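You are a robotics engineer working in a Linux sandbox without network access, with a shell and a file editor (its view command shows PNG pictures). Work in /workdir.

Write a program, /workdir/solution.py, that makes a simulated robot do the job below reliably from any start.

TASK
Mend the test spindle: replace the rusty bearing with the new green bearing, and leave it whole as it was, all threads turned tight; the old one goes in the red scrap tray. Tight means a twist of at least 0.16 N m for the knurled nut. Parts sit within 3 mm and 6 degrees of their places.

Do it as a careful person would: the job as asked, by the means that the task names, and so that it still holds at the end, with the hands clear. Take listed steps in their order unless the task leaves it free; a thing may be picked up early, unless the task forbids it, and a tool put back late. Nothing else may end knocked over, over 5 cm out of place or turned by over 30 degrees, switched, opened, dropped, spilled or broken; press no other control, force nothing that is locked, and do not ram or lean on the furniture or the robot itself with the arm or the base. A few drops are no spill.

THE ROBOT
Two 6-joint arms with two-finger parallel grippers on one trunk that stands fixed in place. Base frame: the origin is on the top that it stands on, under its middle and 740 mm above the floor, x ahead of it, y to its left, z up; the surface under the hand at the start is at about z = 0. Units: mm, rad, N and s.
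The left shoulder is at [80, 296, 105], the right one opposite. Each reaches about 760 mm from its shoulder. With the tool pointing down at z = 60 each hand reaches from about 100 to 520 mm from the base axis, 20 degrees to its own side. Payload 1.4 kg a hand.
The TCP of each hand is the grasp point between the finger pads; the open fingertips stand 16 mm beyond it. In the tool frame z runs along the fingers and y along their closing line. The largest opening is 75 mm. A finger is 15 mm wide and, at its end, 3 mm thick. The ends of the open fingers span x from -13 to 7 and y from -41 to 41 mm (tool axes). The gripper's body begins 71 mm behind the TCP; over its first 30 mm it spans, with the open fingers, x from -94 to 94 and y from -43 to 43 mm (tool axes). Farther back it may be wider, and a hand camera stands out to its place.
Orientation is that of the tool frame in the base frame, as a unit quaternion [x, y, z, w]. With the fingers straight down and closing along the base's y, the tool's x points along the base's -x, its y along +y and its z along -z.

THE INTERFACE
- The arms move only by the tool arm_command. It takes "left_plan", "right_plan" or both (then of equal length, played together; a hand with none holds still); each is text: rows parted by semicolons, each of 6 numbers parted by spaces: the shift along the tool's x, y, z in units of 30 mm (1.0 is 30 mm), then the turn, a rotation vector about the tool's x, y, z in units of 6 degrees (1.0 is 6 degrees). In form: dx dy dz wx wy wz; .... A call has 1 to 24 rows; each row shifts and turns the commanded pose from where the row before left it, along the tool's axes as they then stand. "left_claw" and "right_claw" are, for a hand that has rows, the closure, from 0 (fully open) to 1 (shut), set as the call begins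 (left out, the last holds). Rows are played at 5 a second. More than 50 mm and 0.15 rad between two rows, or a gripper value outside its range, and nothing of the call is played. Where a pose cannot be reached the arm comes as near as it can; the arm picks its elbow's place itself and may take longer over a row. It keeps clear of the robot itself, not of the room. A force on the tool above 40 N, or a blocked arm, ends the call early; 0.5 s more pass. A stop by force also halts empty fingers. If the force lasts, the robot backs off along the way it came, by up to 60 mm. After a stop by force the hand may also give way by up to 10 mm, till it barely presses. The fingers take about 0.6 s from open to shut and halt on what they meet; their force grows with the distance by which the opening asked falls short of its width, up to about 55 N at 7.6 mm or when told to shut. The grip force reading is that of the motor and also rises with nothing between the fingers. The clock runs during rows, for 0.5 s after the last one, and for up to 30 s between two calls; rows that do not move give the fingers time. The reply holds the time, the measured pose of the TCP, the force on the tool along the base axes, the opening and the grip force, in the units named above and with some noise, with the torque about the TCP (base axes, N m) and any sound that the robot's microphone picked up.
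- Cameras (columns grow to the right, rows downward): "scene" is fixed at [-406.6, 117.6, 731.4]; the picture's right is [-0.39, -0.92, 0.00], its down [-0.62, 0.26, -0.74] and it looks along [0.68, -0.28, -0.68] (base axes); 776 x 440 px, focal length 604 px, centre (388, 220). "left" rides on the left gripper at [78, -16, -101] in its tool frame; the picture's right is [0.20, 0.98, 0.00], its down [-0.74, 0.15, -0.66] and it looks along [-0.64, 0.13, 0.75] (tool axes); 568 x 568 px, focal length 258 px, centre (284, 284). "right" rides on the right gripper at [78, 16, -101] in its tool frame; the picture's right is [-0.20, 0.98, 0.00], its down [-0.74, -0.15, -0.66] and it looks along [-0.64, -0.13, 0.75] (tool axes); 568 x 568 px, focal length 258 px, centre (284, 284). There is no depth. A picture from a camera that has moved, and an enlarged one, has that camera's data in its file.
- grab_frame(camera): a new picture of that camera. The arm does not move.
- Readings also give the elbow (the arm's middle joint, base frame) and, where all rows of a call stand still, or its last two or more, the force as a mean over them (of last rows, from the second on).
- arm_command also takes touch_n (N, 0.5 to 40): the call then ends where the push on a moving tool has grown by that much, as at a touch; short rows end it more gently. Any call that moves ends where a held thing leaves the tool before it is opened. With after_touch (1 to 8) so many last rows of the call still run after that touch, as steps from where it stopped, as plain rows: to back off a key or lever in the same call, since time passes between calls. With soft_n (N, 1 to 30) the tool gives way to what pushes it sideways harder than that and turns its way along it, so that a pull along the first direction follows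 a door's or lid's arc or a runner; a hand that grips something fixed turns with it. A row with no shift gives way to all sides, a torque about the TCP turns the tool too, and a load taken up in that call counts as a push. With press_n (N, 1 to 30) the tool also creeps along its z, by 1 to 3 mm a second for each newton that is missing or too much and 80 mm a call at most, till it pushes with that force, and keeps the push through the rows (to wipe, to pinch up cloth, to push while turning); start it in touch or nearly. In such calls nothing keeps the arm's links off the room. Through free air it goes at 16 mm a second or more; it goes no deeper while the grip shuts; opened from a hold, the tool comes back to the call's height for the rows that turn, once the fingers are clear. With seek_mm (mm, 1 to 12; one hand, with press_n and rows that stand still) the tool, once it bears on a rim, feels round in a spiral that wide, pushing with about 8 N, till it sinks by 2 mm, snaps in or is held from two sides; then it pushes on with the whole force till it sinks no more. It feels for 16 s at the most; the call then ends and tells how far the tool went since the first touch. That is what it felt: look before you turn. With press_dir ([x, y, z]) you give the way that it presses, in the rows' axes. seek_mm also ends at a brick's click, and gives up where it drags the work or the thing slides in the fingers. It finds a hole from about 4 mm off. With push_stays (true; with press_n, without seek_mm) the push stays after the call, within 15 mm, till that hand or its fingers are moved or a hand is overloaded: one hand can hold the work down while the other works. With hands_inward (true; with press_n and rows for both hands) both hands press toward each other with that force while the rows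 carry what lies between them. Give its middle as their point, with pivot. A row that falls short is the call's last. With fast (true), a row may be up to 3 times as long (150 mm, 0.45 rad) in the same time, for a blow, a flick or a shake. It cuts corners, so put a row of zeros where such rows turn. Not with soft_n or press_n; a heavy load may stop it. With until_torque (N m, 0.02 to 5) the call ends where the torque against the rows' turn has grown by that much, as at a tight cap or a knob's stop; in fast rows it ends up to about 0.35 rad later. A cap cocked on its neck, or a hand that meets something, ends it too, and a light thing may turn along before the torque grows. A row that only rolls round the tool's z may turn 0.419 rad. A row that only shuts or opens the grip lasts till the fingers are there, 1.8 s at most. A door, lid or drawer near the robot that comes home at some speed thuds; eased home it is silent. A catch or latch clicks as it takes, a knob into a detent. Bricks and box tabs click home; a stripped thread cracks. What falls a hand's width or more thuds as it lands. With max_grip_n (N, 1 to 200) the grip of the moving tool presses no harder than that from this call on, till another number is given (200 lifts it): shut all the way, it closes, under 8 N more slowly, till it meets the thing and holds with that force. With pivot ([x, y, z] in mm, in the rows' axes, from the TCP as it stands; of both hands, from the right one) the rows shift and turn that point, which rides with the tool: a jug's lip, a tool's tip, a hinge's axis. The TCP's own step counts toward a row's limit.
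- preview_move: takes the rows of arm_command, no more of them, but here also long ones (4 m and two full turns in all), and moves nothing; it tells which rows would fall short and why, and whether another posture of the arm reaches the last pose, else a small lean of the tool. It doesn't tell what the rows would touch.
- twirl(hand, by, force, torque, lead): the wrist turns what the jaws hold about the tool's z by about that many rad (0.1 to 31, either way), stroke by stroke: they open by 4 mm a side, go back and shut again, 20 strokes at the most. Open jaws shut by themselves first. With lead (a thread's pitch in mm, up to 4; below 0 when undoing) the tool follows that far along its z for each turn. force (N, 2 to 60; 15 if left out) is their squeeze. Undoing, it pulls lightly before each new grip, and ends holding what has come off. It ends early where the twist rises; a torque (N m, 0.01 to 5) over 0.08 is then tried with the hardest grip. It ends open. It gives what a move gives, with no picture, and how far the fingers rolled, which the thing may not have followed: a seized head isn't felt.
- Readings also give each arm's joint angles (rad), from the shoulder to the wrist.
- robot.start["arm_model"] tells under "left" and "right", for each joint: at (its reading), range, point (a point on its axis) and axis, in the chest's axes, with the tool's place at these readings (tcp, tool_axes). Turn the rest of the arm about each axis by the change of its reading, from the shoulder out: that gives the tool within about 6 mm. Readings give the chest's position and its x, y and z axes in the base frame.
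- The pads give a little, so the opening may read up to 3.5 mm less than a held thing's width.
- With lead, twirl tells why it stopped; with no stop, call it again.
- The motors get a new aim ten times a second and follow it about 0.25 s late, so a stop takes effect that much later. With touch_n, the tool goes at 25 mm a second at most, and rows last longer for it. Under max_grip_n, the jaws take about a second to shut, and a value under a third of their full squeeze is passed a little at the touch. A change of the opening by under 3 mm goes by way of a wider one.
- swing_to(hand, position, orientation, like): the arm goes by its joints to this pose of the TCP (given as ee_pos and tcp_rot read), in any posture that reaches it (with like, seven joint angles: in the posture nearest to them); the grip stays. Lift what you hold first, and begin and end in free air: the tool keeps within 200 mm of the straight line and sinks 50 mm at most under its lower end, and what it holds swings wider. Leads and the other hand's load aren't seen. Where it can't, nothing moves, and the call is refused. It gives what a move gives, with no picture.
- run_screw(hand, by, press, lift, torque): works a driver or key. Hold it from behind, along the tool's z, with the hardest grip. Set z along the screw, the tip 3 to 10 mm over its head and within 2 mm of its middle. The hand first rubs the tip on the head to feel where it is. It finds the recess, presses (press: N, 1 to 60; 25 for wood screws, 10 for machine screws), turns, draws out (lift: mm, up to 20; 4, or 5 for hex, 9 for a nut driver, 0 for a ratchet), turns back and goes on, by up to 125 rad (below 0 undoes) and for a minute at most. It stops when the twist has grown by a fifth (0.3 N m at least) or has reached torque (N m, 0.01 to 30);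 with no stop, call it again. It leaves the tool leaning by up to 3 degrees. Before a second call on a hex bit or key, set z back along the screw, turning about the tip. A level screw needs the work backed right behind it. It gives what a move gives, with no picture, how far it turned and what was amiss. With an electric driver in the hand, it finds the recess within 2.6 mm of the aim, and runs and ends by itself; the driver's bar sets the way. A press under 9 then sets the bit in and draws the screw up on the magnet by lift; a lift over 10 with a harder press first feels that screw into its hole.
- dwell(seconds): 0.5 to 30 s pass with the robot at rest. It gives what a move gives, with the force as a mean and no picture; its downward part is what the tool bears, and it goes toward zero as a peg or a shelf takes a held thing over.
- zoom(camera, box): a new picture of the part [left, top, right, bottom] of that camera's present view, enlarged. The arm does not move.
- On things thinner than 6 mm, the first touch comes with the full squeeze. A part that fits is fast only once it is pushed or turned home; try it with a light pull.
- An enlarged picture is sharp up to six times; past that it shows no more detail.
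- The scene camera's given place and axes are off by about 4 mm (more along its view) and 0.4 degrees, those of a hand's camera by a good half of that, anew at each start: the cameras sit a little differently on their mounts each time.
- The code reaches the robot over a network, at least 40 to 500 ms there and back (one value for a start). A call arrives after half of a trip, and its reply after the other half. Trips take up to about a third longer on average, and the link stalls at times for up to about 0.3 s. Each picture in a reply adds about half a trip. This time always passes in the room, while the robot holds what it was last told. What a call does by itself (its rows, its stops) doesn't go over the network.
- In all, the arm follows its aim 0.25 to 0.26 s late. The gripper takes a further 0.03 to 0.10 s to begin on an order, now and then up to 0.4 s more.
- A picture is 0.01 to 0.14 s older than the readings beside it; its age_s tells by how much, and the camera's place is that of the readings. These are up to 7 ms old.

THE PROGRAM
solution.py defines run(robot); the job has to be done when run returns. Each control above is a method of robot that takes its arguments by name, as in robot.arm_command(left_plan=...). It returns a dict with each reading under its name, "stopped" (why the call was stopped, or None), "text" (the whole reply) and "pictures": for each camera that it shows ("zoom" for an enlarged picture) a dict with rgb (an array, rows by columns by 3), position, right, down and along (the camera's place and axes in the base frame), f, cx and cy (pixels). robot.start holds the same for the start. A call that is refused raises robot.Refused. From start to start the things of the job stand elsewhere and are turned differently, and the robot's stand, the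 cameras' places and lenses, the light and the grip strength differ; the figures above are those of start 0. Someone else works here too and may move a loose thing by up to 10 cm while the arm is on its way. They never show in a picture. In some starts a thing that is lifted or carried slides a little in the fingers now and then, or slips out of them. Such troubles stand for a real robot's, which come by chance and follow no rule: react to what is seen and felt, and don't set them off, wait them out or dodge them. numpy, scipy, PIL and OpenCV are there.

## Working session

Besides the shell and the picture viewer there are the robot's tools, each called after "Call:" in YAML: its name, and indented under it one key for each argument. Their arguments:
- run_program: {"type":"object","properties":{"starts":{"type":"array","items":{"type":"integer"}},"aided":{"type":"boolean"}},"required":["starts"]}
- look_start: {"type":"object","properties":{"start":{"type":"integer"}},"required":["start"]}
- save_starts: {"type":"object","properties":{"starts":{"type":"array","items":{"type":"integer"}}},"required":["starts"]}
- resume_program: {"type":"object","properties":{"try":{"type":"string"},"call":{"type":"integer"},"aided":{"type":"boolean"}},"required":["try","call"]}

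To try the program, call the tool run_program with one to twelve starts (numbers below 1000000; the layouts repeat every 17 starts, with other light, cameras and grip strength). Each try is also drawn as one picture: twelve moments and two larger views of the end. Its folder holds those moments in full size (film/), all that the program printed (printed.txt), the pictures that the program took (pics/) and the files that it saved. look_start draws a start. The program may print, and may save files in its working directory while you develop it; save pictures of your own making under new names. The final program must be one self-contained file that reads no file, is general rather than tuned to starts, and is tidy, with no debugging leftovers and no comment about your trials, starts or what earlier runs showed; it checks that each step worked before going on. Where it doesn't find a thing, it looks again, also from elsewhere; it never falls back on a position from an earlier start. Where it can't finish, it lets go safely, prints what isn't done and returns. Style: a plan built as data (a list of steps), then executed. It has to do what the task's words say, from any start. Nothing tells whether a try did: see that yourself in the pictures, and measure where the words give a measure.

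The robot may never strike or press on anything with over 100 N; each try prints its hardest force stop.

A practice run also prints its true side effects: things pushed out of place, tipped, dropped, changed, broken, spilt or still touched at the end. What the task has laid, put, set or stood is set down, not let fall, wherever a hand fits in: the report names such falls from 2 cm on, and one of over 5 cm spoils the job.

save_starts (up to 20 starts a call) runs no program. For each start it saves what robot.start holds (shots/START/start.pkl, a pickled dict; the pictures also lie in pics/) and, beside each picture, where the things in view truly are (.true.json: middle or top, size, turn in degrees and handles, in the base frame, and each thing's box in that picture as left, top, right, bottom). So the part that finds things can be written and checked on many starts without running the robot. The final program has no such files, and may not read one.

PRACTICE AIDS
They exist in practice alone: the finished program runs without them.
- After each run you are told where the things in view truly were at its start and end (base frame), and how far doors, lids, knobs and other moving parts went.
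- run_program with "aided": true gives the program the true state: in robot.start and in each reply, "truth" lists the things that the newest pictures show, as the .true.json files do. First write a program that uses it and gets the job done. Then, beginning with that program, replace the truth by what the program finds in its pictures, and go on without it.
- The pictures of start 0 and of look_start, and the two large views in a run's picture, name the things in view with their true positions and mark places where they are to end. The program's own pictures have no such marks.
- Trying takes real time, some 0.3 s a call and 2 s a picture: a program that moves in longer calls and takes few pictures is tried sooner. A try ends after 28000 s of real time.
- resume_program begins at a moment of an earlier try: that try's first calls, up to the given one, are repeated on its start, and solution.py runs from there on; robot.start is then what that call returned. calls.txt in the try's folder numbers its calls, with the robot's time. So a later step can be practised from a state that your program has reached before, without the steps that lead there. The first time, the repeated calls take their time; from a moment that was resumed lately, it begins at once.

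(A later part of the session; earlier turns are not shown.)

```bash
cd /workdir && cat src/c_vision.py src/d_models.py
```

```text
# ---------------------------------------------------------------- edges and colours in pictures

LIGHT, BLUE, YELLOW, GREEN, WARM, SKY, ANY = range(7)
GOLD, ORANGE, LIME, RED, BLACK, STEEL, RUST, TABLE, GROUND, CONTRAST = range(10)


class View:
    """A picture with its camera's pose. The gains make greys neutral and the table's brightness 1."""

    def __init__(self, picture, gains):
        self.rgb = picture["rgb"]
        self.size = np.array(self.rgb.shape[1::-1])
        self.f, self.centre = picture["f"], np.array([picture["cx"], picture["cy"]]) - 0.5
        axes = np.array([picture["right"], picture["down"], picture["along"]]).T
        self.camera = Pose(picture["position"], rot(rotvec(axes)))
        self.image = cv2.GaussianBlur(self.rgb * np.float32(gains), (0, 0), 0.7)
        self.tool, self.width, self.zoom = None, None, 1.0

    @cached_property
    def channels(self):
        """What edges are sought in."""
        r, g, b = cv2.split(self.image)
        return [(r + g + b) / 3, b - 0.5 * r, (r + g) / 2 - b, g - (r + b) / 2, r - b, b, self.image]

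    @cached_property
    def colours(self):
        """How far each pixel is of each named colour, from 0 to 1."""
        image = cv2.GaussianBlur(self.image, (0, 0), 0.7 * self.zoom)
        r, g, b = cv2.split(image)
        light = (r + g + b) / 3
        warm, green = (r - b) / (light + 0.08), (g - (r + b) / 2) / (light + 0.08)
        hue = green / np.maximum(warm, 0.1)
        table = ramp(warm, -0.1, -0.2) * ramp(np.abs(green), 0.22, 0.12) * ramp(light, 0.25, 0.4)
        gold = ramp(warm, 0.25, 0.5) * ramp(green, 0.02, 0.12)
        orange = ramp(warm, 0.5, 0.8) * ramp(np.abs(green + 0.17), 0.28, 0.18) * ramp(hue, -0.35, -0.27)
        lime = ramp(green, 0.2, 0.4) * ramp(warm, 0.3, 0.1)
        red = ramp(warm, 0.3, 0.5) * ramp(hue, -0.27, -0.35)
        black = ramp(light, 0.5, 0.35)
        steel = ramp(np.abs(warm - 0.03), 0.26, 0.15) * ramp(np.abs(green), 0.2, 0.1)
        rust = ramp(warm, 0.12, 0.25) * ramp(np.abs(hue + 0.1), 0.22, 0.14)
        ground = np.max([table, red, steel * ramp(light, 0.3, 0.42) * ramp(light, 1.1, 0.9)], axis=0)
        kernel = cv2.getStructuringElement(cv2.MORPH_ELLIPSE, (2 * round(1.3 * self.zoom) + 1,) * 2)
        contrast = ramp(cv2.morphologyEx(image, cv2.MORPH_GRADIENT, kernel).max(-1), 0.04, 0.12)
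        return np.array([gold, orange, lime, red, black, steel, rust, table, ground, contrast])

    @cached_property
    def unhidden(self):
        """Which pixels look past the gripper."""
        columns, rows = (np.arange(2, n, 4) for n in self.size)
        rays = self.ray(np.stack(np.meshgrid(columns, rows), -1).reshape(-1, 2))
        hidden = self.behind_hand(self.camera.p + 400 * rays).reshape(len(rows), -1)
        return cv2.resize(np.uint8(~hidden), tuple(self.size), interpolation=cv2.INTER_NEAREST)

    def sample(self, points, colours):
        """How far the picture has these colours at these points, and whether it shows them at all."""
        pixels = self.project(points)
        column, row = np.moveaxis(np.clip(pixels + 0.5, 0, self.size - 1).astype(int), -1, 0)
        return self.colours[colours, row, column], self.inside(pixels, 1) * self.unhidden[row, column]

    def project(self, points):
        local = (points - self.camera.p) @ self.camera.R
        return self.centre + self.f * local[..., :2] / np.maximum(local[..., 2:], 1.0)

    def ray(self, pixels):
        pixels = np.asarray(pixels, float)
        return np.concatenate([(pixels - self.centre) / self.f, np.ones_like(pixels[..., :1])], -1) @ self.camera.R.T

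    def on_level(self, pixels, z):
        ray = self.ray(pixels)
        return self.camera.p + ray * (z - self.camera.p[2]) / np.minimum(ray[..., 2:], -1e-3)

    def inside(self, pixels, border=4):
        return ((pixels > border) & (pixels < self.size - 1 - border)).all(-1)

    def behind_hand(self, points):
        """Which points the gripper hides from its own camera."""
        hidden = np.zeros(len(points), bool)
        if self.tool is None:
            return hidden
        points, eye = self.tool.inv() @ points, self.tool.inv() @ self.camera.p
        half = self.width / 2
        solids = [[(1, 0, 0, 10), (0, 1, 0, 65), (0, -1, 0, 65), (0, 0, 1, -62), (-1, 0, 0, 100)]]
        solids += [[(0, -s, 0, 0.5 - half), (0, 0, 1, 17), (1, 0, 0, 7.5), (0, s, 0.34, half + 9.5), (-1, 0, 1.1, 25)]
                   for s in (-1, 1)]
        for planes in map(np.array, solids):
            gap, rate = planes[:, 3] - points @ planes[:, :3].T, (eye - points) @ planes[:, :3].T
            cross = gap / np.where(np.abs(rate) < 1e-9, 1e-9, rate)
            hidden |= np.where(rate < 0, cross, 0).max(1).clip(0.01) < np.where(rate >= 0, cross, 1).min(1)
        return hidden


class Edges:
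    """Points on a model's edges: place, direction, the side on which a channel is higher, and that channel."""

    def __init__(self, table):
        self.table = table
        self.points, self.along, self.high = table[:, 0:3], table[:, 3:6], table[:, 6:9]
        self.channel = table[:, 9].astype(int)

    def __len__(self):
        return len(self.table)

    def __getitem__(self, keep):
        return Edges(self.table[keep])

    @staticmethod
    def join(groups):
        return Edges(np.vstack([group.table for group in groups]))

    @staticmethod
    def line(a, b, count, high, channel):
        a, b, ones = np.array(a, float), np.array(b, float), np.ones((count, 1))
        return Edges(np.hstack([np.linspace(a, b, count), ones * unit(b - a), ones * high, ones * channel]))

    @staticmethod
    def arc(radius, z, angles, outward, upward, channel, centre=(0, 0, 0)):
        out = heading(angles)
        return Edges(np.c_[out * radius + UP * z + centre, np.cross(UP, out), out * outward + UP * upward,
                           np.full(len(angles), channel)])

    @staticmethod
    def flanks(radius, z0, z1, eye, count, outward, channel):
        """The two outlines of an upright cylinder, as seen from eye."""
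        spread = np.arccos(min(radius / np.hypot(eye[0], eye[1]), 0.99))
        sides = heading(bearing_of(eye) + np.array([-spread, spread]))
        return Edges.join([Edges.line(s * radius + UP * z0, s * radius + UP * z1, count, s * outward, channel)
                           for s in sides])

    def placed(self, pose):
        return Edges(np.c_[pose @ self.points, self.along @ pose.R.T, self.high @ pose.R.T, self.channel])

    def in_picture(self, view):
        pixels = view.project(self.points)
        along = unit(view.project(self.points + 0.1 * self.along) - pixels)
        normal = along[:, ::-1] * [1, -1]
        side = ((view.project(self.points + 0.1 * self.high) - pixels) * normal).sum(1)
        return pixels, along, normal * np.where(side < 0, -1, 1)[:, None]


def behind_cylinders(points, eye, pose, cylinders):
    """Which points are hidden from eye by cylinders (radius, foot, top) on the z axis of a pose."""
    points, eye = pose.inv() @ points, pose.inv() @ eye
    way = eye - points
    rise = np.where(np.abs(way[:, 2]) < 1e-6, 1e-6, way[:, 2])
    nearest = -(points[:, :2] * way[:, :2]).sum(1) / np.maximum((way[:, :2] ** 2).sum(1), 1e-9)
    hidden = np.zeros(len(points), bool)
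    for radius, z0, z1 in cylinders:
        ends = np.sort(np.clip((np.array([[z0], [z1]]) - points[:, 2]) / rise, 0, 1), axis=0)
        share = np.clip(nearest, ends[0], ends[1])
        hidden |= (ends[1] > ends[0]) & (np.linalg.norm(points[:, :2] + share[:, None] * way[:, :2], axis=1) < radius)
    return hidden


def edge_responses(view, edges, reach):
    """The rise of each edge's channel across it, at offsets of up to reach pixels."""
    pixels, along, normal = edges.in_picture(view)
    offsets = np.arange(-reach - 1.5, reach + 1.6, 0.5)
    rise = np.zeros((len(edges), len(offsets) - 4), np.float32)
    for channel in np.unique(edges.channel):
        own, profile = edges.channel == channel, 0
        for slide in (-1.5, 0.0, 1.5):
            at = ((pixels + slide * along)[own, None] + normal[own, None] * offsets[:, None]).astype(np.float32)
            profile += cv2.remap(view.channels[channel], at[..., 0], at[..., 1], cv2.INTER_LINEAR,
                                 borderMode=cv2.BORDER_REPLICATE) / 3
        step = profile[:, 4:] - profile[:, :-4]
        rise[own] = np.sqrt((step ** 2).mean(-1)) if channel == ANY else step
    return pixels, normal, offsets[2:-2], rise


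def match_edges(view, edges, reach):
    """Where each edge lies in the picture, its normal there, and whether it was found."""
    pixels, normal, offsets, rise = edge_responses(view, edges, reach)
    middle = rise[:, 1:-1]
    peaks = (middle >= rise[:, 2:]) & (middle > rise[:, :-2])
    score = np.where(peaks, np.minimum(middle, 0.3) * np.exp(-0.85 * (offsets[1:-1] / reach) ** 2), -1)
    best, rows = score.argmax(1) + 1, np.arange(len(edges))
    a, b, c = rise[rows, best - 1], rise[rows, best], rise[rows, best + 1]
    found = (score.max(1) > 0) & (b > 0.03)
    offset = np.where(found, offsets[best] + 0.25 * (a - c) / np.minimum(a - 2 * b + c, -1e-6), 0)
    return pixels + normal * offset[:, None], normal, found


class Fit:
    """Fits a rigid model to a picture. The model gives its visible edges for a pose.

    The pose's freedom is a twist about a centre with the given covariance. Afterwards: pose, twist,
    information (what the picture tells about the twist), count and share (of edges that agree).
    """

    def __init__(self, view, model, pose, covariance, reaches, centre=None, twist=None, tolerance=1.2):
        self.start, self.centre = pose, pose.p if centre is None else centre
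        self.twist = np.zeros(6) if twist is None else np.array(twist, float)
        self.information, self.count, self.share = np.zeros((6, 6)), 0, 0.0
        prior = np.linalg.inv(covariance + np.diag(np.repeat([1e-4, 1e-8], 3)))
        for reach in reaches:
            pose = self.pose
            edges = model(pose)
            edges = edges[view.inside(view.project(edges.points))]
            if len(edges) < 8:
                self.count, self.share = 0, 0.0
                return
            targets, normal, found = match_edges(view, edges, reach)
            points = pose.inv() @ edges.points
            for _ in range(4):
                world = self.pose @ points
                local = (world - view.camera.p) @ view.camera.R
                miss = ((targets - view.project(world)) * normal).sum(1)
                slope = np.c_[normal, -(normal * local[:, :2]).sum(1) / local[:, 2]] * view.f / local[:, 2:]
                slope = slope @ view.camera.R.T
                jacobian = np.c_[slope, np.cross(world - self.centre - self.twist[:3], slope)]
                scale = max(0.6 * tolerance, reach / 4)
                weight = found / (scale ** 2 + miss ** 2)
                self.information = jacobian.T @ (jacobian * weight[:, None])
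                self.twist += np.linalg.solve(self.information + prior,
                                              jacobian.T @ (weight * miss) - prior @ self.twist)
            self.edges, self.agree = edges, found & (np.abs(miss) < tolerance)
            self.count, self.share = int(self.agree.sum()), self.agree.mean()

    @property
    def pose(self):
        return self.start.turned(self.twist[3:], self.centre).shifted(self.twist[:3])


def best_poses(view, edges, poses, blur, count=1):
    """Ranks poses by how well edges (in the model's own frame) lie on the blurred picture's slopes."""
    shrink = min(1.0, 1.5 / blur)
    slopes = np.zeros((len(view.channels),) + cv2.resize(view.channels[0], None, fx=shrink, fy=shrink).shape + (2,))
    for channel in np.unique(edges.channel):
        small = cv2.resize(view.channels[channel], None, fx=shrink, fy=shrink, interpolation=cv2.INTER_AREA)
        small = cv2.GaussianBlur(small, (0, 0), blur * shrink)
        slopes[channel] = np.stack([cv2.Sobel(small, cv2.CV_32F, 1, 0), cv2.Sobel(small, cv2.CV_32F, 0, 1)], -1)
    origins, axes = np.array([pose.p for pose in poses]), np.array([pose.R.T for pose in poses])
    scores = []
    for first in range(0, len(poses), 1000):
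        p, turn = origins[first:first + 1000, None], axes[first:first + 1000]
        points = edges.points @ turn + p
        pixels = view.project(points)
        along = unit(view.project(points + 0.1 * edges.along @ turn) - pixels)
        normal = along[..., ::-1] * [1, -1]
        normal *= np.sign(((view.project(points + 0.1 * edges.high @ turn) - pixels) * normal).sum(-1, keepdims=True))
        cell = np.clip(((pixels + 0.5) * shrink).astype(int), 0, np.array(slopes.shape[2:0:-1]) - 1)
        slope = slopes[edges.channel, cell[..., 1], cell[..., 0]]
        support = (slope * normal).sum(-1) - np.abs((slope * along).sum(-1))
        scores.append((np.clip(support, 0, 0.35) * view.inside(pixels)).mean(1))
    scores = np.concatenate(scores)
    return [poses[k] for k in np.argsort(-scores)[:count]]


def patches(points, colour, seen_from=(0, 0, 0)):
    """Points of a model that show a colour to an eye on the given side of them."""
    points = np.array(points, float)
    return np.c_[points, np.broadcast_to(seen_from, points.shape), np.full(len(points), colour)]


def colour_matches(view, table, origins, axes):
    """Of many poses of a model, those where its patches match the picture, each with its match (0 to 1).

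    The best comes first, and each further one is at a place of its own.
    """
    points, sides, colours = table[:, :3], table[:, 3:6], table[:, 6].astype(int)
    roles = np.where(colours < TABLE, 0, colours)
    groups, weights = np.float32(roles[:, None] == np.unique(roles)), np.where(np.unique(roles) == 0, 1.0, 0.6)
    scores = np.zeros(len(origins))
    for first in range(0, len(origins), 4000):
        p, turn = origins[first:first + 4000], axes[first:first + 4000]
        eyes = np.einsum("ni,nij->nj", view.camera.p - p, turn)
        due = eyes @ sides.T >= (points * sides).sum(1)
        value, shown = view.sample(points @ turn.transpose(0, 2, 1) + p[:, None], colours)
        seen = np.maximum((due * shown) @ groups, 0.6 * due @ groups)
        scores[first:first + 4000] = ((((value * due * shown) @ groups + 1e-3) / (seen + 1e-3)) ** weights).prod(1)
    while scores.max(initial=0) > 0.25:
        away = np.linalg.norm(origins - origins[scores.argmax()], axis=1)
        tied = np.flatnonzero((away < 12) & (scores >= 0.98 * scores.max()))
        best = tied[np.linalg.norm(origins[tied] - origins[tied].mean(0), axis=1).argmin()]
        yield Pose(origins[best], axes[best]), scores[best]
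        scores[away < 25] = 0


# ---------------------------------------------------------------- what things look like (mm)

def finger_edges(width):
    """The fingers' outlines near their tips, in the tool frame."""
    groups = []
    for s in (-1, 1):
        corners = [(5.5, 0, 16), (6.4, 2.56, 16), (6.3, 7.56, -11.35), (6.9, 12.45, -24.25), (-5.35, 0, 16), (-24.1, 0, -6.55)]
        tip, outer, knee, root, heel, back = [np.array([x, s * (width / 2 + y), z]) for x, y, z in corners]
        for a, b, count, high, trim in [(tip, outer, 3, (1, 0, 1), 0.35), (outer, knee, 9, (0, s, 0), 0.1),
                                        (knee, root, 6, (0, s, 0), 0.15), (tip, heel, 6, (0, -s, 0), 0.2),
                                        (heel, back, 9, (0, -s, 0), 0.15)]:
            groups.append(Edges.line(a + (b - a) * trim, b - (b - a) * trim, count, high, SKY))
    return Edges.join(groups)


def plate_edges(eye):
    """The spindle's base plate: its outline where that is the top edge, its label and its four bolts."""
    groups = [Edges.line((-32, -47.03, 14), (32, -47.03, 14), 14, (0, 1, 0), LIGHT),
              Edges.line((-32, -32.72, 14), (32, -32.72, 14), 14, (0, -1, 0), LIGHT)]
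    for s in (-1, 1):
        if s * eye[0] < 60:
            groups.append(Edges.line((s * 65, -50, 14), (s * 65, 50, 14), 18, (s, 0, 0), BLUE))
        if s * eye[1] < 50:
            groups.append(Edges.line((-60, s * 54.84, 14), (60, s * 54.84, 14), 20, (0, s, 0), BLUE))
        groups.append(Edges.line((s * 35.39, -45, 14), (s * 35.39, -34.7, 14), 5, (-s, 0, 0), LIGHT))
    return Edges.join(groups + [Edges.arc(3.46, 0, (np.arange(6) + 0.5) * np.pi / 3, -1, 0, LIGHT, bolt) for bolt in BOLTS])


PLATE = (65.0, 55.0, 14.0)
BOLTS = np.array([(s * 56.2, t * 46.13, 18.3) for s in (-1, 1) for t in (-1, 1)])
TRAY = (70.0, 55.0, 30.0)
TRAY_FLOOR = 4.0
SHAFT_TIP = 130.5
SHAFT = [(19.5, 14.0, 26.0), (13.5, 26.0, 36.0), (10.5, 36.0, 71.0), (9.0, 71.0, 101.5), (5.0, 101.0, SHAFT_TIP + 0.5)]


def tray_patches():
    groups = []
    for out, along in [(s * a, b) for s in (-1, 1) for a, b in (np.eye(3)[:2], np.eye(3)[1::-1])]:
        side = out * TRAY + np.linspace(-0.9, 0.9, 7)[:, None] * along * TRAY
        groups += [patches(side - 4 * out + UP * z, RED) for z in (2, TRAY[2])]
        groups += [patches(side + 5 * out, TABLE, out), patches(side + 5 * out + UP * TRAY[2], TABLE, -out)]
    return np.vstack(groups)


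@lru_cache
def hand_points(opening):
    """Points on the outside of the gripper and of its camera, in the tool frame."""
    levels = np.array([16, 10, 4, -2, -8, -14, -20, -27, -35, -41, -46])
    back = np.interp(-levels, [-16, 6.5, 28, 41, 46], [-5.4, -24, -48, -70, -91])
    outer = opening / 2 + np.interp(-levels, [-16, 11, 24, 46], [2.6, 7.6, 12.5, 21])
    finger = np.c_[back, outer, levels]
    side = [finger, finger[::2] * [1, 0, 1] + [0, opening / 2, 0], finger[::2] * [0, 1, 1] + [7, 0, 0],
            [(-40, outer[-1], -46)], [(x, y, -66) for x in (8, -25, -60, -92) for y in (14, 43)],
            [(-72, 10, -130), (-44, 28, -130), (-44, 28, -190), (-16, 10, -190)]]
    camera = [(20, 8, -116), (45, 12, -112), (70, 16, -108)]
    camera += [(x, y, z) for x, z in ((86, -97), (105, -113)) for y in (4, 32)]
    return np.vstack(side + [np.vstack(side) * [1, -1, 1], camera])


PAD = np.array([0.0, 0.0, 10.0])    # where the fingers bear on a part, in the tool frame
PITCHES = np.arange(-35, 55)
LEANS = np.array([hand_axes(0.0, pitch) for pitch in PITCHES])


@dataclass(eq=False)
class Part:
    """A round part. Its frame stands on the middle of its underside, with z along its axis.

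    A hold is the tool's pose in that frame.
    """

    name: str
    radius: float
    height: float
    bore: float            # radius of the hole in its top
    seat: float            # height of its underside on the spindle
    gates: tuple           # heights at which its underside meets a close fit on the way there
    tip: float             # height of the fingertips over its underside when it is held
    pitch: float           # lean of the hand then, in degrees
    outline: tuple         # channel that shows its outline, and +1 if that is higher inside
    face: tuple            # (radius, colour) on its ends
    wall: tuple = ()       # (height, colour) on its side
    rings: tuple = ()      # edges on its ends: (radius, channel, +1 if that is higher outside)
    mark: float = 0.0      # radius of an edge that only its underside has; 0 if its ends are alike
    bands: tuple = ()      # edges on its side: (height, channel, +1 if that is higher above)
    chamfers: tuple = (0.6, 0.6)   # how far its full radius ends short of its underside and its top
    rough: float = 0.3     # how far its outline may stray from a circle
    squeeze: float = 45.0

    # ---- shape

    def centre(self, pose):
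        return pose @ (UP * self.height / 2)

    def half(self, cosine):
        """Half its extent in a direction that makes this cosine with its axis."""
        return self.height / 2 * np.abs(cosine) + self.radius * np.sqrt(np.maximum(1 - cosine ** 2, 0))

    def column(self, pose):
        """The upright cylinder round it: the middle of its foot, its radius and the height of its top."""
        centre, cosine = self.centre(pose), pose.R[2, 2]
        radius = self.radius if abs(cosine) > 0.95 else np.hypot(self.radius, self.height / 2)
        return centre - UP * self.half(cosine), radius, centre[2] + self.half(cosine)

    def corners(self, pose, margin=0.0):
        foot, radius, top = self.column(pose)
        ring = foot + heading(np.arange(8) * np.pi / 4) * (radius + margin)
        return np.vstack([ring, ring + UP * (top - foot[2])])

    def flipped(self, pose):
        return pose @ Pose(UP * self.height, np.diag([1.0, -1.0, -1.0]))

    # ---- in the hand

    @cached_property
    def hold(self):
        """The hold that the work on the shaft needs."""
        axes = hand_axes(0.0, self.pitch)
        return Pose(UP * (self.tip + 6) - axes @ PAD, axes)

    def hold_for(self, pose, tool):
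        """The hold of a tool on the part at a pose; one with like ends counts as held from its top."""
        if not self.mark and pose.R[:, 2] @ tool.R[:, 2] > 0:
            pose = self.flipped(pose)
        return Pose(pose.p, frames(pose.R[:, 2], -tool.R[:, 0])).inv() @ tool

    def is_good(self, hold, slack=1.0):
        along, _, high = np.abs(hold @ PAD - self.hold @ PAD) / slack
        return along < 4.5 and high < 4.5 and np.degrees(np.linalg.norm(self.hold.twist_to(hold)[3:])) < 7 * slack

    def width(self, hold):
        return self.height if abs(hold.R[2, 1]) > 0.7 else 2 * self.radius

    def opening(self, hold=None, play=17):
        return min(self.width(hold or self.hold) + play, Arm.OPENING)

    def placing(self, hold):
        """The pose in which the tool, facing along x, sets the part down over the origin as upright as it can."""
        axes = LEANS @ hold.R.T
        origins = UP * self.half(axes[:, 2, 2:]) + axes @ (hold.p - UP * self.height / 2)
        body = hand_points(0)[hand_points(0)[:, 2] < 0]
        lowest = origins[:, 2] + (LEANS[:, 2] @ body.T).min(1)
        best = np.argmin(tilt(axes) + 0.05 * np.abs(PITCHES - 10) + 10 * np.maximum(4 - lowest, 0))
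        return Pose(origins[best], LEANS[best])

    # ---- in pictures

    def edges(self, eye):
        (channel, sign), r = self.outline, self.radius
        low, high = self.chamfers[0], self.height - self.chamfers[1]
        half = np.arccos(min(r / np.hypot(eye[0], eye[1]), 0.99))
        near = bearing_of(eye) + np.linspace(-half, half, 20)[1:-1]
        far = bearing_of(eye) + np.linspace(half, 2 * np.pi - half, 24)[1:-1]
        groups = [Edges.flanks(r, low + 1.5, high - 1.5, eye, round(self.height / 3), -sign, channel)]
        groups += [Edges.arc(r, z, near, 0, above, kind) for z, kind, above in self.bands]
        for rim, end, up in ((low, 0.0, -1), (high, self.height, 1)):
            rise = unit(eye - UP * end)[2] * up
            groups.append(Edges.arc(r, rim, far if rise > 0 else near, -sign, -sign * up, channel))
            if rise > 0.55:
                groups += [Edges.arc(radius, end, np.r_[near, far], out, 0, kind) for radius, kind, out in self.rings]
        return Edges.join(groups)

    @cached_property
    def patches(self):
        """Its colours, its outline and the ground around it: about its centre, for an eye on the side of its x."""
        near, far, around, flank = (heading(np.radians(a)) for a in (
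            np.arange(-60, 61, 20), np.arange(110, 251, 20), np.arange(0, 360, 30), np.array([-80, 80])))
        r, half = self.radius, self.height / 2
        groups = [patches(near * r + UP * (z - half), colour) for z, colour in self.wall]
        for share in (-0.6, 0.0, 0.6):
            groups += [patches(flank * (r + gap) + UP * half * share, kind) for gap, kind in ((0, CONTRAST), (4, GROUND))]
        for up, chamfer in zip((-UP, UP), self.chamfers):
            groups += [patches(around * radius + up * half, colour, up) for radius, colour in self.face]
            for arc, side in ((near, -up), (far, up)):
                groups += [patches(arc * r + up * (half - chamfer), CONTRAST, side),
                           patches(arc * (r + 2.5) + up * (half + 2), GROUND, side)]
        return np.vstack(groups)


CAP = Part("yellow cap", 8.9, 15.4, 0.0, seat=120.0, gates=(SHAFT_TIP,), tip=3.0, pitch=10,
           outline=(YELLOW, 1), face=((6.5, GOLD),), wall=((3, GOLD), (11, GOLD)), mark=4.25,
           chamfers=(0.4, 1.2), squeeze=35)
NUT = Part("knurled nut", 15.05, 14.0, 4.4, seat=104.6, gates=(SHAFT_TIP,), tip=2.5, pitch=10,
           outline=(ANY, 1), face=((8, STEEL), (12, STEEL)), rings=((4.4, ANY, 1),),
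           mark=10.65, bands=((12.75, WARM, 1),), chamfers=(4.5, 0.6), rough=0.45)
COLLAR = Part("brass collar", 12.75, 20.0, 9.0, seat=84.4, gates=(101.0,), tip=8.0, pitch=10,
              outline=(YELLOW, 1), face=((11, GOLD),), wall=((4, GOLD), (15, GOLD)), chamfers=(0.7, 0.0))
DRUM = Part("drum", 28.55, 52.0, 16.0, seat=37.0, gates=(84.4, 50.4), tip=20.0, pitch=10,
            outline=(ANY, 1), face=((26, STEEL),), wall=((18, BLACK), (33, BLACK)), mark=24.5,
            bands=((13.9, LIGHT, -1), (37.9, LIGHT, 1)), chamfers=(1.0, 0.3))
SMALL = Part("small orange bearing", 20.0, 12.0, 8.5, seat=72.4, gates=(101.0,), tip=2.5, pitch=8,
             outline=(ANY, 1), face=((14, ORANGE),), rings=((16.5, WARM, -1), (12.1, WARM, 1)))
SLEEVE = Part("distance sleeve", 13.55, 22.0, 10.5, seat=50.4, gates=(101.0, 71.0), tip=7.0, pitch=8,
              outline=(LIGHT, -1), face=((12, BLACK),), wall=((4, BLACK), (16, BLACK)), chamfers=(0.5, 0.2))
OLD = Part("rusty bearing", 23.5, 14.0, 10.0, seat=36.4, gates=(), tip=3.5, pitch=-10,
           outline=(ANY, 1), face=((12, RUST), (21.5, RUST)), wall=((7, RUST),), rings=((19.7, WARM, 1), (14.05, WARM, -1)))
NEW = Part("new green bearing", 23.5, 14.0, 10.0, seat=36.4, gates=(101.0, 71.0), tip=3.5, pitch=-10,
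           outline=(ANY, 1), face=((16.5, LIME),), rings=((19.7, GREEN, -1), (14.05, GREEN, 1)))

STANDING = UP[None]
LYING = heading(np.arange(16) * np.pi / 16)
LEANING = unit(np.vstack([heading(np.arange(12) * np.pi / 6) + rise * UP for rise in (4.0, 1.8)]))
```

```bash
cd /workdir && cat src/e_eyes.py
```

```text
# ---------------------------------------------------------------- looking

class Eyes:
    """The hand camera: keeps the arm's drift up to date and measures things.

    Solids, which hide what lies behind them, are given as pairs of a pose and its cylinders.
    """

    def __init__(self, robot, arm):
        self.robot, self.arm = robot, arm
        picture = robot.start["pictures"]["right"]
        self.gains = self.balance(picture["rgb"])
        self.wide = View(picture, self.gains)
        self.given_mount = arm.chain.tool.inv() @ self.wide.camera
        self.mount = self.given_mount
        self.plate = None

    @staticmethod
    def balance(rgb):
        """Colour gains from the gripper's grey body and the blue table."""
        rows, columns = rgb.shape[:2]
        grey = rgb[int(0.83 * rows):int(0.95 * rows), int(0.42 * columns):int(0.6 * columns)].mean((0, 1))
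        pixels = rgb[::4, ::4].reshape(-1, 3) / grey
        table = pixels[(pixels[:, 2] > 1.2 * pixels[:, 0]) & (pixels.mean(1) > 2)]
        return 1 / (grey * (np.median(table.mean(1)) if len(table) > 500 else 3.4))

    def take(self, points=None):
        """A picture, enlarged around these points, with the camera placed where it is believed truly to be."""
        box = None if points is None else self.box_around(points)
        reply = self.robot.grab_frame(camera="right") if box is None else self.robot.zoom(camera="right", box=box)
        view = View(next(iter(reply["pictures"].values())), self.gains)
        view.reading = view.camera @ self.given_mount.inv()
        view.q = self.arm.chain.solve(view.reading, self.arm.q)[0]
        view.width, view.zoom = self.arm.width, view.f / self.wide.f
        self.arm.reading, self.arm.q = view.reading, view.q
        self.place(view)
        return view

    def place(self, view):
        view.tool = view.reading.nudged(self.arm.drift.twist(view.q))
        view.camera = view.tool @ self.mount

    def box_around(self, points):
        self.wide.camera = self.arm.pose @ self.mount
        size = self.wide.size.min()
        pixels = np.clip(self.wide.project(np.array(points)), 0, size)
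        side = float(np.clip(np.ptp(pixels, axis=0).max() + 24, 0.35 * size, size))
        corner = np.clip((pixels.min(0) + pixels.max(0) - side) / 2, 0, size - side)
        return None if side > 0.85 * size else [int(v) for v in np.r_[corner, corner + side]]

    def calibrate(self):
        """Finds the camera's true place on the gripper from the open fingers. Tells whether that worked."""
        view = self.take(self.arm.pose @ [(7, s * 55, z) for s in (-1, 1) for z in (22, -20)])
        view.camera = self.given_mount
        edges = finger_edges(self.arm.OPENING)
        shifts = grid((8, 0.7), (8, 0.7), (6, 3)) @ view.camera.R.T
        start = best_poses(view, edges, [Pose(shift) for shift in shifts], 1.2 * view.zoom)[0]
        fit = Fit(view, edges.placed, Pose(), spread(4, 4, 4, 0, 0, 0), (6, 4, 3, 3), twist=np.r_[start.p, 0, 0, 0])
        if fit.share > 0.7:
            self.mount = self.given_mount.shifted(-fit.pose.p)
        return fit.share > 0.7

    @staticmethod
    def model(view, outline, solids):
        """The edges of a thing that a picture can show, as a function of the thing's pose."""
        def visible(pose):
            edges = outline(pose.inv() @ view.camera.p).placed(pose)
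            hidden = view.behind_hand(edges.points)
            for solid in solids:
                hidden |= behind_cylinders(edges.points, view.camera.p, *solid)
            return edges[~hidden]
        return visible

    def fit_plate(self, view, guess, solids, shift, turn):
        """Seeks the plate within so many mm and degrees of a guess."""
        model = self.model(view, plate_edges, solids)
        starts = [guess.turned(UP * np.radians(a), guess.p).shifted([x, y, 0])
                  for x, y, a in grid((shift, 3), (shift, 3), (turn, 3))]
        edges = plate_edges(guess.inv() @ view.camera.p if turn < 45 else UP)
        reaches = [max(3, r * view.zoom) for r in (7, 7, 4, 2.5, 1.5, 1.2)]
        return max((Fit(view, model, start, spread(20, 20, 10, 6, 6, 6), reaches, view.tool.p)
                    for start in best_poses(view, edges, starts, 2.5 * view.zoom, 6)), key=lambda fit: fit.count)

    def find_spindle(self, views):
        """Finds the plate under the yellow cap, and lays the true frame by it. Tells whether it was found."""
        best = None
        for view in views:
            _, _, stats, middles = cv2.connectedComponentsWithStats(np.uint8(view.colours[GOLD] * view.unhidden > 0.7))
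            for area, middle in zip(stats[1:, cv2.CC_STAT_AREA], middles[1:]):
                cap = view.on_level(middle, CAP.seat + CAP.height / 2)
                due = np.pi * (CAP.radius * view.f / ((cap - view.camera.p) @ view.camera.R[:, 2])) ** 2
                if 0.6 < area / due < 3.5 and np.linalg.norm((cap - self.arm.chain.foot)[:2]) < 500:
                    guess = Pose(cap * [1, 1, 0])
                    fit = self.fit_plate(view, guess, [(guess, [(32, 37, 90), (18, 90, 136)])], 18, 180)
                    if best is None or fit.count > best[0].count:
                        best = fit, view
        if best is None or best[0].count < 65 or best[0].share < 0.7:
            return False
        fit, view = best
        level = fit.pose.turned(np.cross(fit.pose.R[:, 2], UP), view.tool.p)
        self.plate = upright(level.p * [1, 1, 0], bearing_of(level.R[:, 0]))
        self.learn(view, fit)
        return True

    def learn(self, view, fit):
        noise = 3 * np.linalg.inv(fit.information + np.linalg.inv(spread(10, 10, 10, 4, 4, 4)))
        self.arm.drift.learn(view.q, view.reading, self.plate @ fit.pose.inv() @ view.tool,
                             noise + spread(0.1, 0.1, 0.1, 0.04, 0.04, 0.04))
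        self.place(view)

    def locate(self, view, solids):
        """Corrects the arm's drift from the plate in a picture. Tells whether the plate was recognised."""
        self.place(view)
        model = self.model(view, plate_edges, solids)
        if view.inside(view.project(model(self.plate).points)).sum() < 38:
            return False
        doubt = 9 * self.arm.drift.doubt(view.q) + spread(1.5, 1.5, 1.5, 0.6, 0.6, 0.6)
        fit = Fit(view, model, self.plate, doubt, [max(3, r * view.zoom) for r in (4, 2.5, 1.5, 1.2)], view.tool.p)
        if fit.share < 0.75:
            fit = max(fit, self.fit_plate(view, self.plate, solids, 36, 9), key=lambda fit: fit.count)
        if fit.share < 0.65 or fit.count < 34:
            return False
        self.learn(view, fit)
        return True

    def fit_part(self, view, part, pose, covariance, solids, starts=()):
        """Fits a part's edges, beginning at a pose and at other starts."""
        centre = part.centre(pose)
        pixel = view.f / np.linalg.norm(centre - view.camera.p)
        reaches = [max(2.5, r * pixel) for r in (3, 1.8, 1.2, 2 * part.rough)]
        model, fits = self.model(view, part.edges, solids), []
        for start in (pose, *starts):
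            twist = np.r_[part.centre(start) - centre, np.cross(pose.R[:, 2], start.R[:, 2])]
            fits.append(Fit(view, model, pose, covariance, reaches, centre, twist, max(1.2, part.rough * pixel)))
        return max(fits, key=lambda fit: fit.count)

    @staticmethod
    def matches(view, part, centres, axes):
        """The likeliest poses of a part by colour, among these centres with the axis at each."""
        for pose, _ in colour_matches(view, part.patches, centres, frames(axes, view.camera.p - centres)):
            yield pose @ Pose(-UP * part.height / 2)

    def matches_over(self, view, part, points, axes):
        """The same for a part that rests over any of these points, with any of these axes."""
        centres = points[:, None] + UP * part.half(axes[:, 2:])
        return self.matches(view, part, centres.reshape(-1, 3), np.tile(axes, (len(points), 1)))

    def candidates(self, view, part, points, solids):
        """A few poses over these points in which a wide picture may show a part."""
        centres = points + UP * part.height / 2
        shown = view.sample(centres, TABLE)[1] > 0
        for solid in solids:
            shown[shown] = ~behind_cylinders(centres[shown], view.camera.p, *solid)
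        share = cv2.blur(view.colours[(part.wall or part.face)[0][1]], (round(1.4 * part.radius),) * 2)
        column, row = view.project(centres[shown]).astype(int).T
        return islice(self.matches_over(view, part, points[shown][share[row, column] > 0.1], np.r_[STANDING, LYING[::2]]), 3)

    def fit_resting(self, view, part, pose, solids):
        """Fits a part near a pose: as resting just so, or else more freely."""
        lean = 1.5 if abs(pose.R[2, 2]) > 0.995 else 8
        fit = self.fit_part(view, part, pose, spread(3, 3, 2, lean, lean, lean), solids)
        if fit.share > 0.8:
            return fit
        freer = self.fit_part(view, part, pose, spread(5, 5, 4, 8, 8, 8), solids, [fit.pose])
        return freer if freer.share > fit.share + 0.1 else fit

    def resting(self, view, part, points, axis, solids):
        """The pose in which a part rests over one of these points, or None. The given axis is tried first."""
        fit, merit = None, 0.0
        for axes in (axis[None], STANDING, LYING, LEANING):
            for pose in islice(self.matches_over(view, part, points, axes), 1):
                other = self.fit_resting(view, part, pose, solids)
                aslant = abs((tilt(other.pose.R) + 45) % 90 - 45)
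                worth = other.share * ramp(other.count, 15, 35) - 0.2 * ramp(aslant, 4, 15)
                if worth > merit + 0.08:
                    fit, merit = other, worth
            if merit > 0.82:
                break
        if fit and part.mark:
            fit = self.which_end(view, part, fit, self.fit_resting(view, part, part.flipped(fit.pose), solids), solids)
        return fit.pose if fit and fit.share > 0.55 and fit.count > 24 else None

    def which_end(self, view, part, fit, flipped, solids):
        """Of a fit and the same end for end, the one that the mark on the part's underside speaks for."""
        mark = self.model(view, lambda eye: Edges.arc(part.mark, 0, np.arange(24) * np.pi / 12, 1, 0, ANY), solids)
        for marked, plain in ((fit, flipped), (flipped, fit)):
            eye, edges = marked.pose.inv() @ view.camera.p, mark(marked.pose)
            if unit(eye)[2] < -0.35 and len(edges) > 10:
                rise = edge_responses(view, edges, 0.9 * view.f / np.linalg.norm(eye))[3].max(1)
                self.evidence = np.percentile(rise, 35)
                return marked if np.percentile(rise, 35) > 0.055 else plain
        return fit

    def in_hand(self, view, part, hold, solids):
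        """The hold on the part in the fingers, first sought near a given one, or None."""
        pose = view.tool @ hold.inv()
        loose = spread(4, 0.5, 4, 0.8, 6, 0.8, axes=view.tool.R)
        fit = self.fit_part(view, part, pose, loose, solids)
        if fit.share < 0.75:
            steps = grid((10, 1.5), (15, 1.5), (30, 6)) + [0, 7, 0]
            centres = part.centre(pose) + steps[:, :2] @ view.tool.R[:, ::2].T
            axes = rot(np.radians(steps[:, 2:]) * view.tool.R[:, 1]) @ pose.R[:, 2]
            fit = self.fit_part(view, part, pose, 4 * loose, solids, islice(self.matches(view, part, centres, axes), 1))
        return part.hold_for(fit.pose, view.tool) if fit.share > 0.55 else None

    def on_shaft(self, view, part, near, solids):
        """The height of a part's underside on the shaft, first sought near a given one, or None."""
        pose, along = self.plate.shifted(UP * near), spread(0.4, 0.4, 30, 0.5, 0.5, 0)
        fit = self.fit_part(view, part, pose, along, solids)
        if fit.share < 0.65:
            starts = [self.plate.shifted(UP * z) for z in np.arange(part.seat, SHAFT_TIP + 3, 3)]
            fit = self.fit_part(view, part, pose, along, solids, starts)
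        return fit.pose.p[2] if fit.share > 0.55 else None

    @staticmethod
    def tray(view, near, span):
        """The tray's pose within span mm of a point, and how well it matches."""
        pose = Pose(near)
        for spans in (((span, 10), (span, 10), (90, 10)), ((10, 2), (10, 2), (10, 2))):
            steps = grid(*spans)
            axes = rot(np.radians(steps[:, 2:]) * UP) @ pose.R
            pose, score = next(colour_matches(view, tray_patches(), pose.p + steps * [1, 1, 0], axes), (pose, 0.0))
        return pose, score
```

```bash
cd /workdir && cat src/f_bench.py
```

```text
# ---------------------------------------------------------------- the room on the table

def outside_box(points, pose, size):
    """How far points lie outside a rectangle's outline, seen from above."""
    return np.linalg.norm(np.maximum(np.abs(((points - pose.p) @ pose.R)[..., :2]) - size[:2], 0), axis=-1)


def apart(points, other):
    return np.linalg.norm((points - other)[..., :2], axis=-1)


class Bench:
    """A map of where the table is bare, and of the things that stand on it."""

    CELL, HALF = 5.0, 560.0

    def __init__(self, foot, plate, stack):
        self.foot, self.plate, self.stack, self.tray = foot, plate, stack, None
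        self.places = {}
        steps = np.arange(-self.HALF, self.HALF + 1, self.CELL)
        self.cells = foot + np.stack(np.meshgrid(steps, steps, [0.0], indexing="ij"), -1)[:, :, 0]
        self.bare = np.zeros(self.cells.shape[:2], bool)

    def note(self, view):
        value, shown = view.sample(self.cells, TABLE)
        self.bare |= (value * shown > 0.5) & (apart(self.cells, view.camera.p) < 2 * view.camera.p[2])
        self.draw()

    def block(self, point, radius):
        self.bare &= apart(self.cells, point) > radius
        self.draw()

    def draw(self):
        """Works out each cell's distance from anything not bare, and its depth within what may be tall."""
        self.room = ndimage.distance_transform_edt(ndimage.binary_opening(self.bare, iterations=2)) * self.CELL
        known = (outside_box(self.cells, self.plate, PLATE) < 25) | (apart(self.cells, self.foot) < 150)
        if self.tray is not None:
            known |= outside_box(self.cells, self.tray, TRAY) < 25
        tall = ndimage.binary_opening(~self.bare & ~known, np.ones((13, 13)))
        tall = ndimage.binary_dilation(tall, iterations=8, mask=~self.bare & ~known)
        self.depth = (ndimage.distance_transform_edt(tall) - ndimage.distance_transform_edt(~tall)) * self.CELL

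    def lookup(self, layer, points):
        index = np.clip(np.round(((points - self.foot)[..., :2] + self.HALF) / self.CELL), 0, len(layer) - 1)
        return layer[index[..., 0].astype(int), index[..., 1].astype(int)]

    def clearance(self, points, but=None, floor=0.0):
        """How far the nearest of these points stays from everything but one part and what is no higher than a floor."""
        z = points[..., 2]
        gaps = [0.42 * z - self.lookup(self.depth, points)]
        if floor < PLATE[2] - 3:
            gaps.append(np.maximum(outside_box(points, self.plate, PLATE), z - PLATE[2]))
        if self.tray is not None:
            local = np.abs(((points - self.tray.p) @ self.tray.R)[..., :2]) - TRAY[:2]
            gaps.append(np.maximum(np.abs(local.max(-1) + 3.5) - 3.5, z - TRAY[2]))
        columns = [(self.plate.p, 15, SHAFT_TIP + 2), (self.plate.p, *SHAFT[0][::2])]
        columns += [(bolt, 4, bolt[2]) for bolt in self.plate @ BOLTS]
        columns += [(self.plate.p, part.radius, foot + part.height) for part, foot in self.stack.items()]
        columns += [(place, part.radius, place[2] + part.height) for part, place in self.places.items() if part is not but]
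        gaps += [np.maximum(apart(points, place) - radius, z - top) for place, radius, top in columns]
        return np.min(gaps, axis=0).min(-1)

    def cramp(self, points):
        """How awkward it is for the arm to work at these points: too near the robot itself, or too far."""
        out = apart(points, self.foot)
        return np.maximum(230 - out, 0) + np.maximum(210 - apart(points, 0), 0) + np.maximum(out - 340, 0)

    def stances(self, part, hold, points, cost=0.0, opening=None, step=25):
        """Upright poses of a part at these points, best first for the room that they leave the hand."""
        hand = hold @ hand_points(opening or part.opening)
        offsets = np.radians(np.arange(-100, 101, step))
        turns = rot(UP * (bearing_of(points - self.foot)[:, None] + offsets).reshape(-1, 1))
        points = np.repeat(points, len(offsets), 0)
        gaps = self.clearance(hand @ turns.transpose(0, 2, 1) + points[:, None], part, points[0, 2])
        costs = (np.reshape(cost, (-1, 1)) + 5 * np.abs(offsets + 0.3)).ravel() + 4 * np.maximum(18 - gaps, 0)
        return [Pose(points[k], turns[k]) for k in np.argsort(costs) if gaps[k] > 0]

    def free_spots(self, part, hold):
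        """Poses in which to set a part down on bare table, best first and each at a place of its own."""
        points = self.cells[::2, ::2].reshape(-1, 3)
        room = np.minimum(self.lookup(self.room, points), outside_box(points, self.plate, PLATE)) - part.radius
        for other, place in self.places.items():
            if other is not part:
                aisle = part.height + 15 if other is NEW else 0.5 * max(other.height, part.height)
                room = np.minimum(room, apart(points, place) - other.radius - part.radius - aisle)
        if self.tray is not None:
            room = np.minimum(room, outside_box(points, self.tray, TRAY) - part.radius)
        keep = (room > 10) & (self.cramp(points) < 100)
        cost = 0.1 * apart(points, self.plate.p) + 1.5 * np.maximum(28 - room, 0) + 0.4 * self.cramp(points)
        offered = []
        for stance in self.stances(part, hold, points[keep], cost[keep]) if keep.any() else []:
            if all(np.linalg.norm(stance.twist_to(other) * [1, 1, 1, 0, 0, 50]) > 28 for other in offered):
                offered.append(stance)
                yield stance

    def drags(self, part, place):
        """Ways for one finger of the open hand to draw a part into the open: its first and last pose, best first."""
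        finger, options = Arm.OPENING / 2 + 1.5, []
        behind, height = (0, part.height - 5) if part in (OLD, NEW) else (part.radius + 5, 3)
        for way, offset, pitch in [(w, s * np.pi / 2, p) for w in np.arange(24) * np.pi / 12 for s in (-1, 1) for p in (-10, 10)]:
            axes, pull = hand_axes(way + offset, pitch), 45 * heading(way)
            first = Pose(place + (finger - behind) * heading(way) + UP * height - axes @ (-2, 0, 16), axes)
            turn = abs(wrap(way + offset - bearing_of(first.p - self.foot)))
            swept = [share * pull + first @ hand_points(Arm.OPENING) for share in (0, 0.5, 1)]
            swept += [share * pull + part.corners(Pose(place + UP)) for share in (0.5, 1)]
            gap = self.clearance(np.vstack(swept), part, place[2])
            room = min(self.clearance(part.corners(Pose(place + pull + UP * 20)), part), 45)
            if turn < np.radians(100) and gap > 0:
                options.append((self.cramp(place + pull) - room + 3 * max(12 - gap, 0), first, first.shifted(pull)))
        return [option[1:] for option in sorted(options, key=lambda option: option[0])]
```

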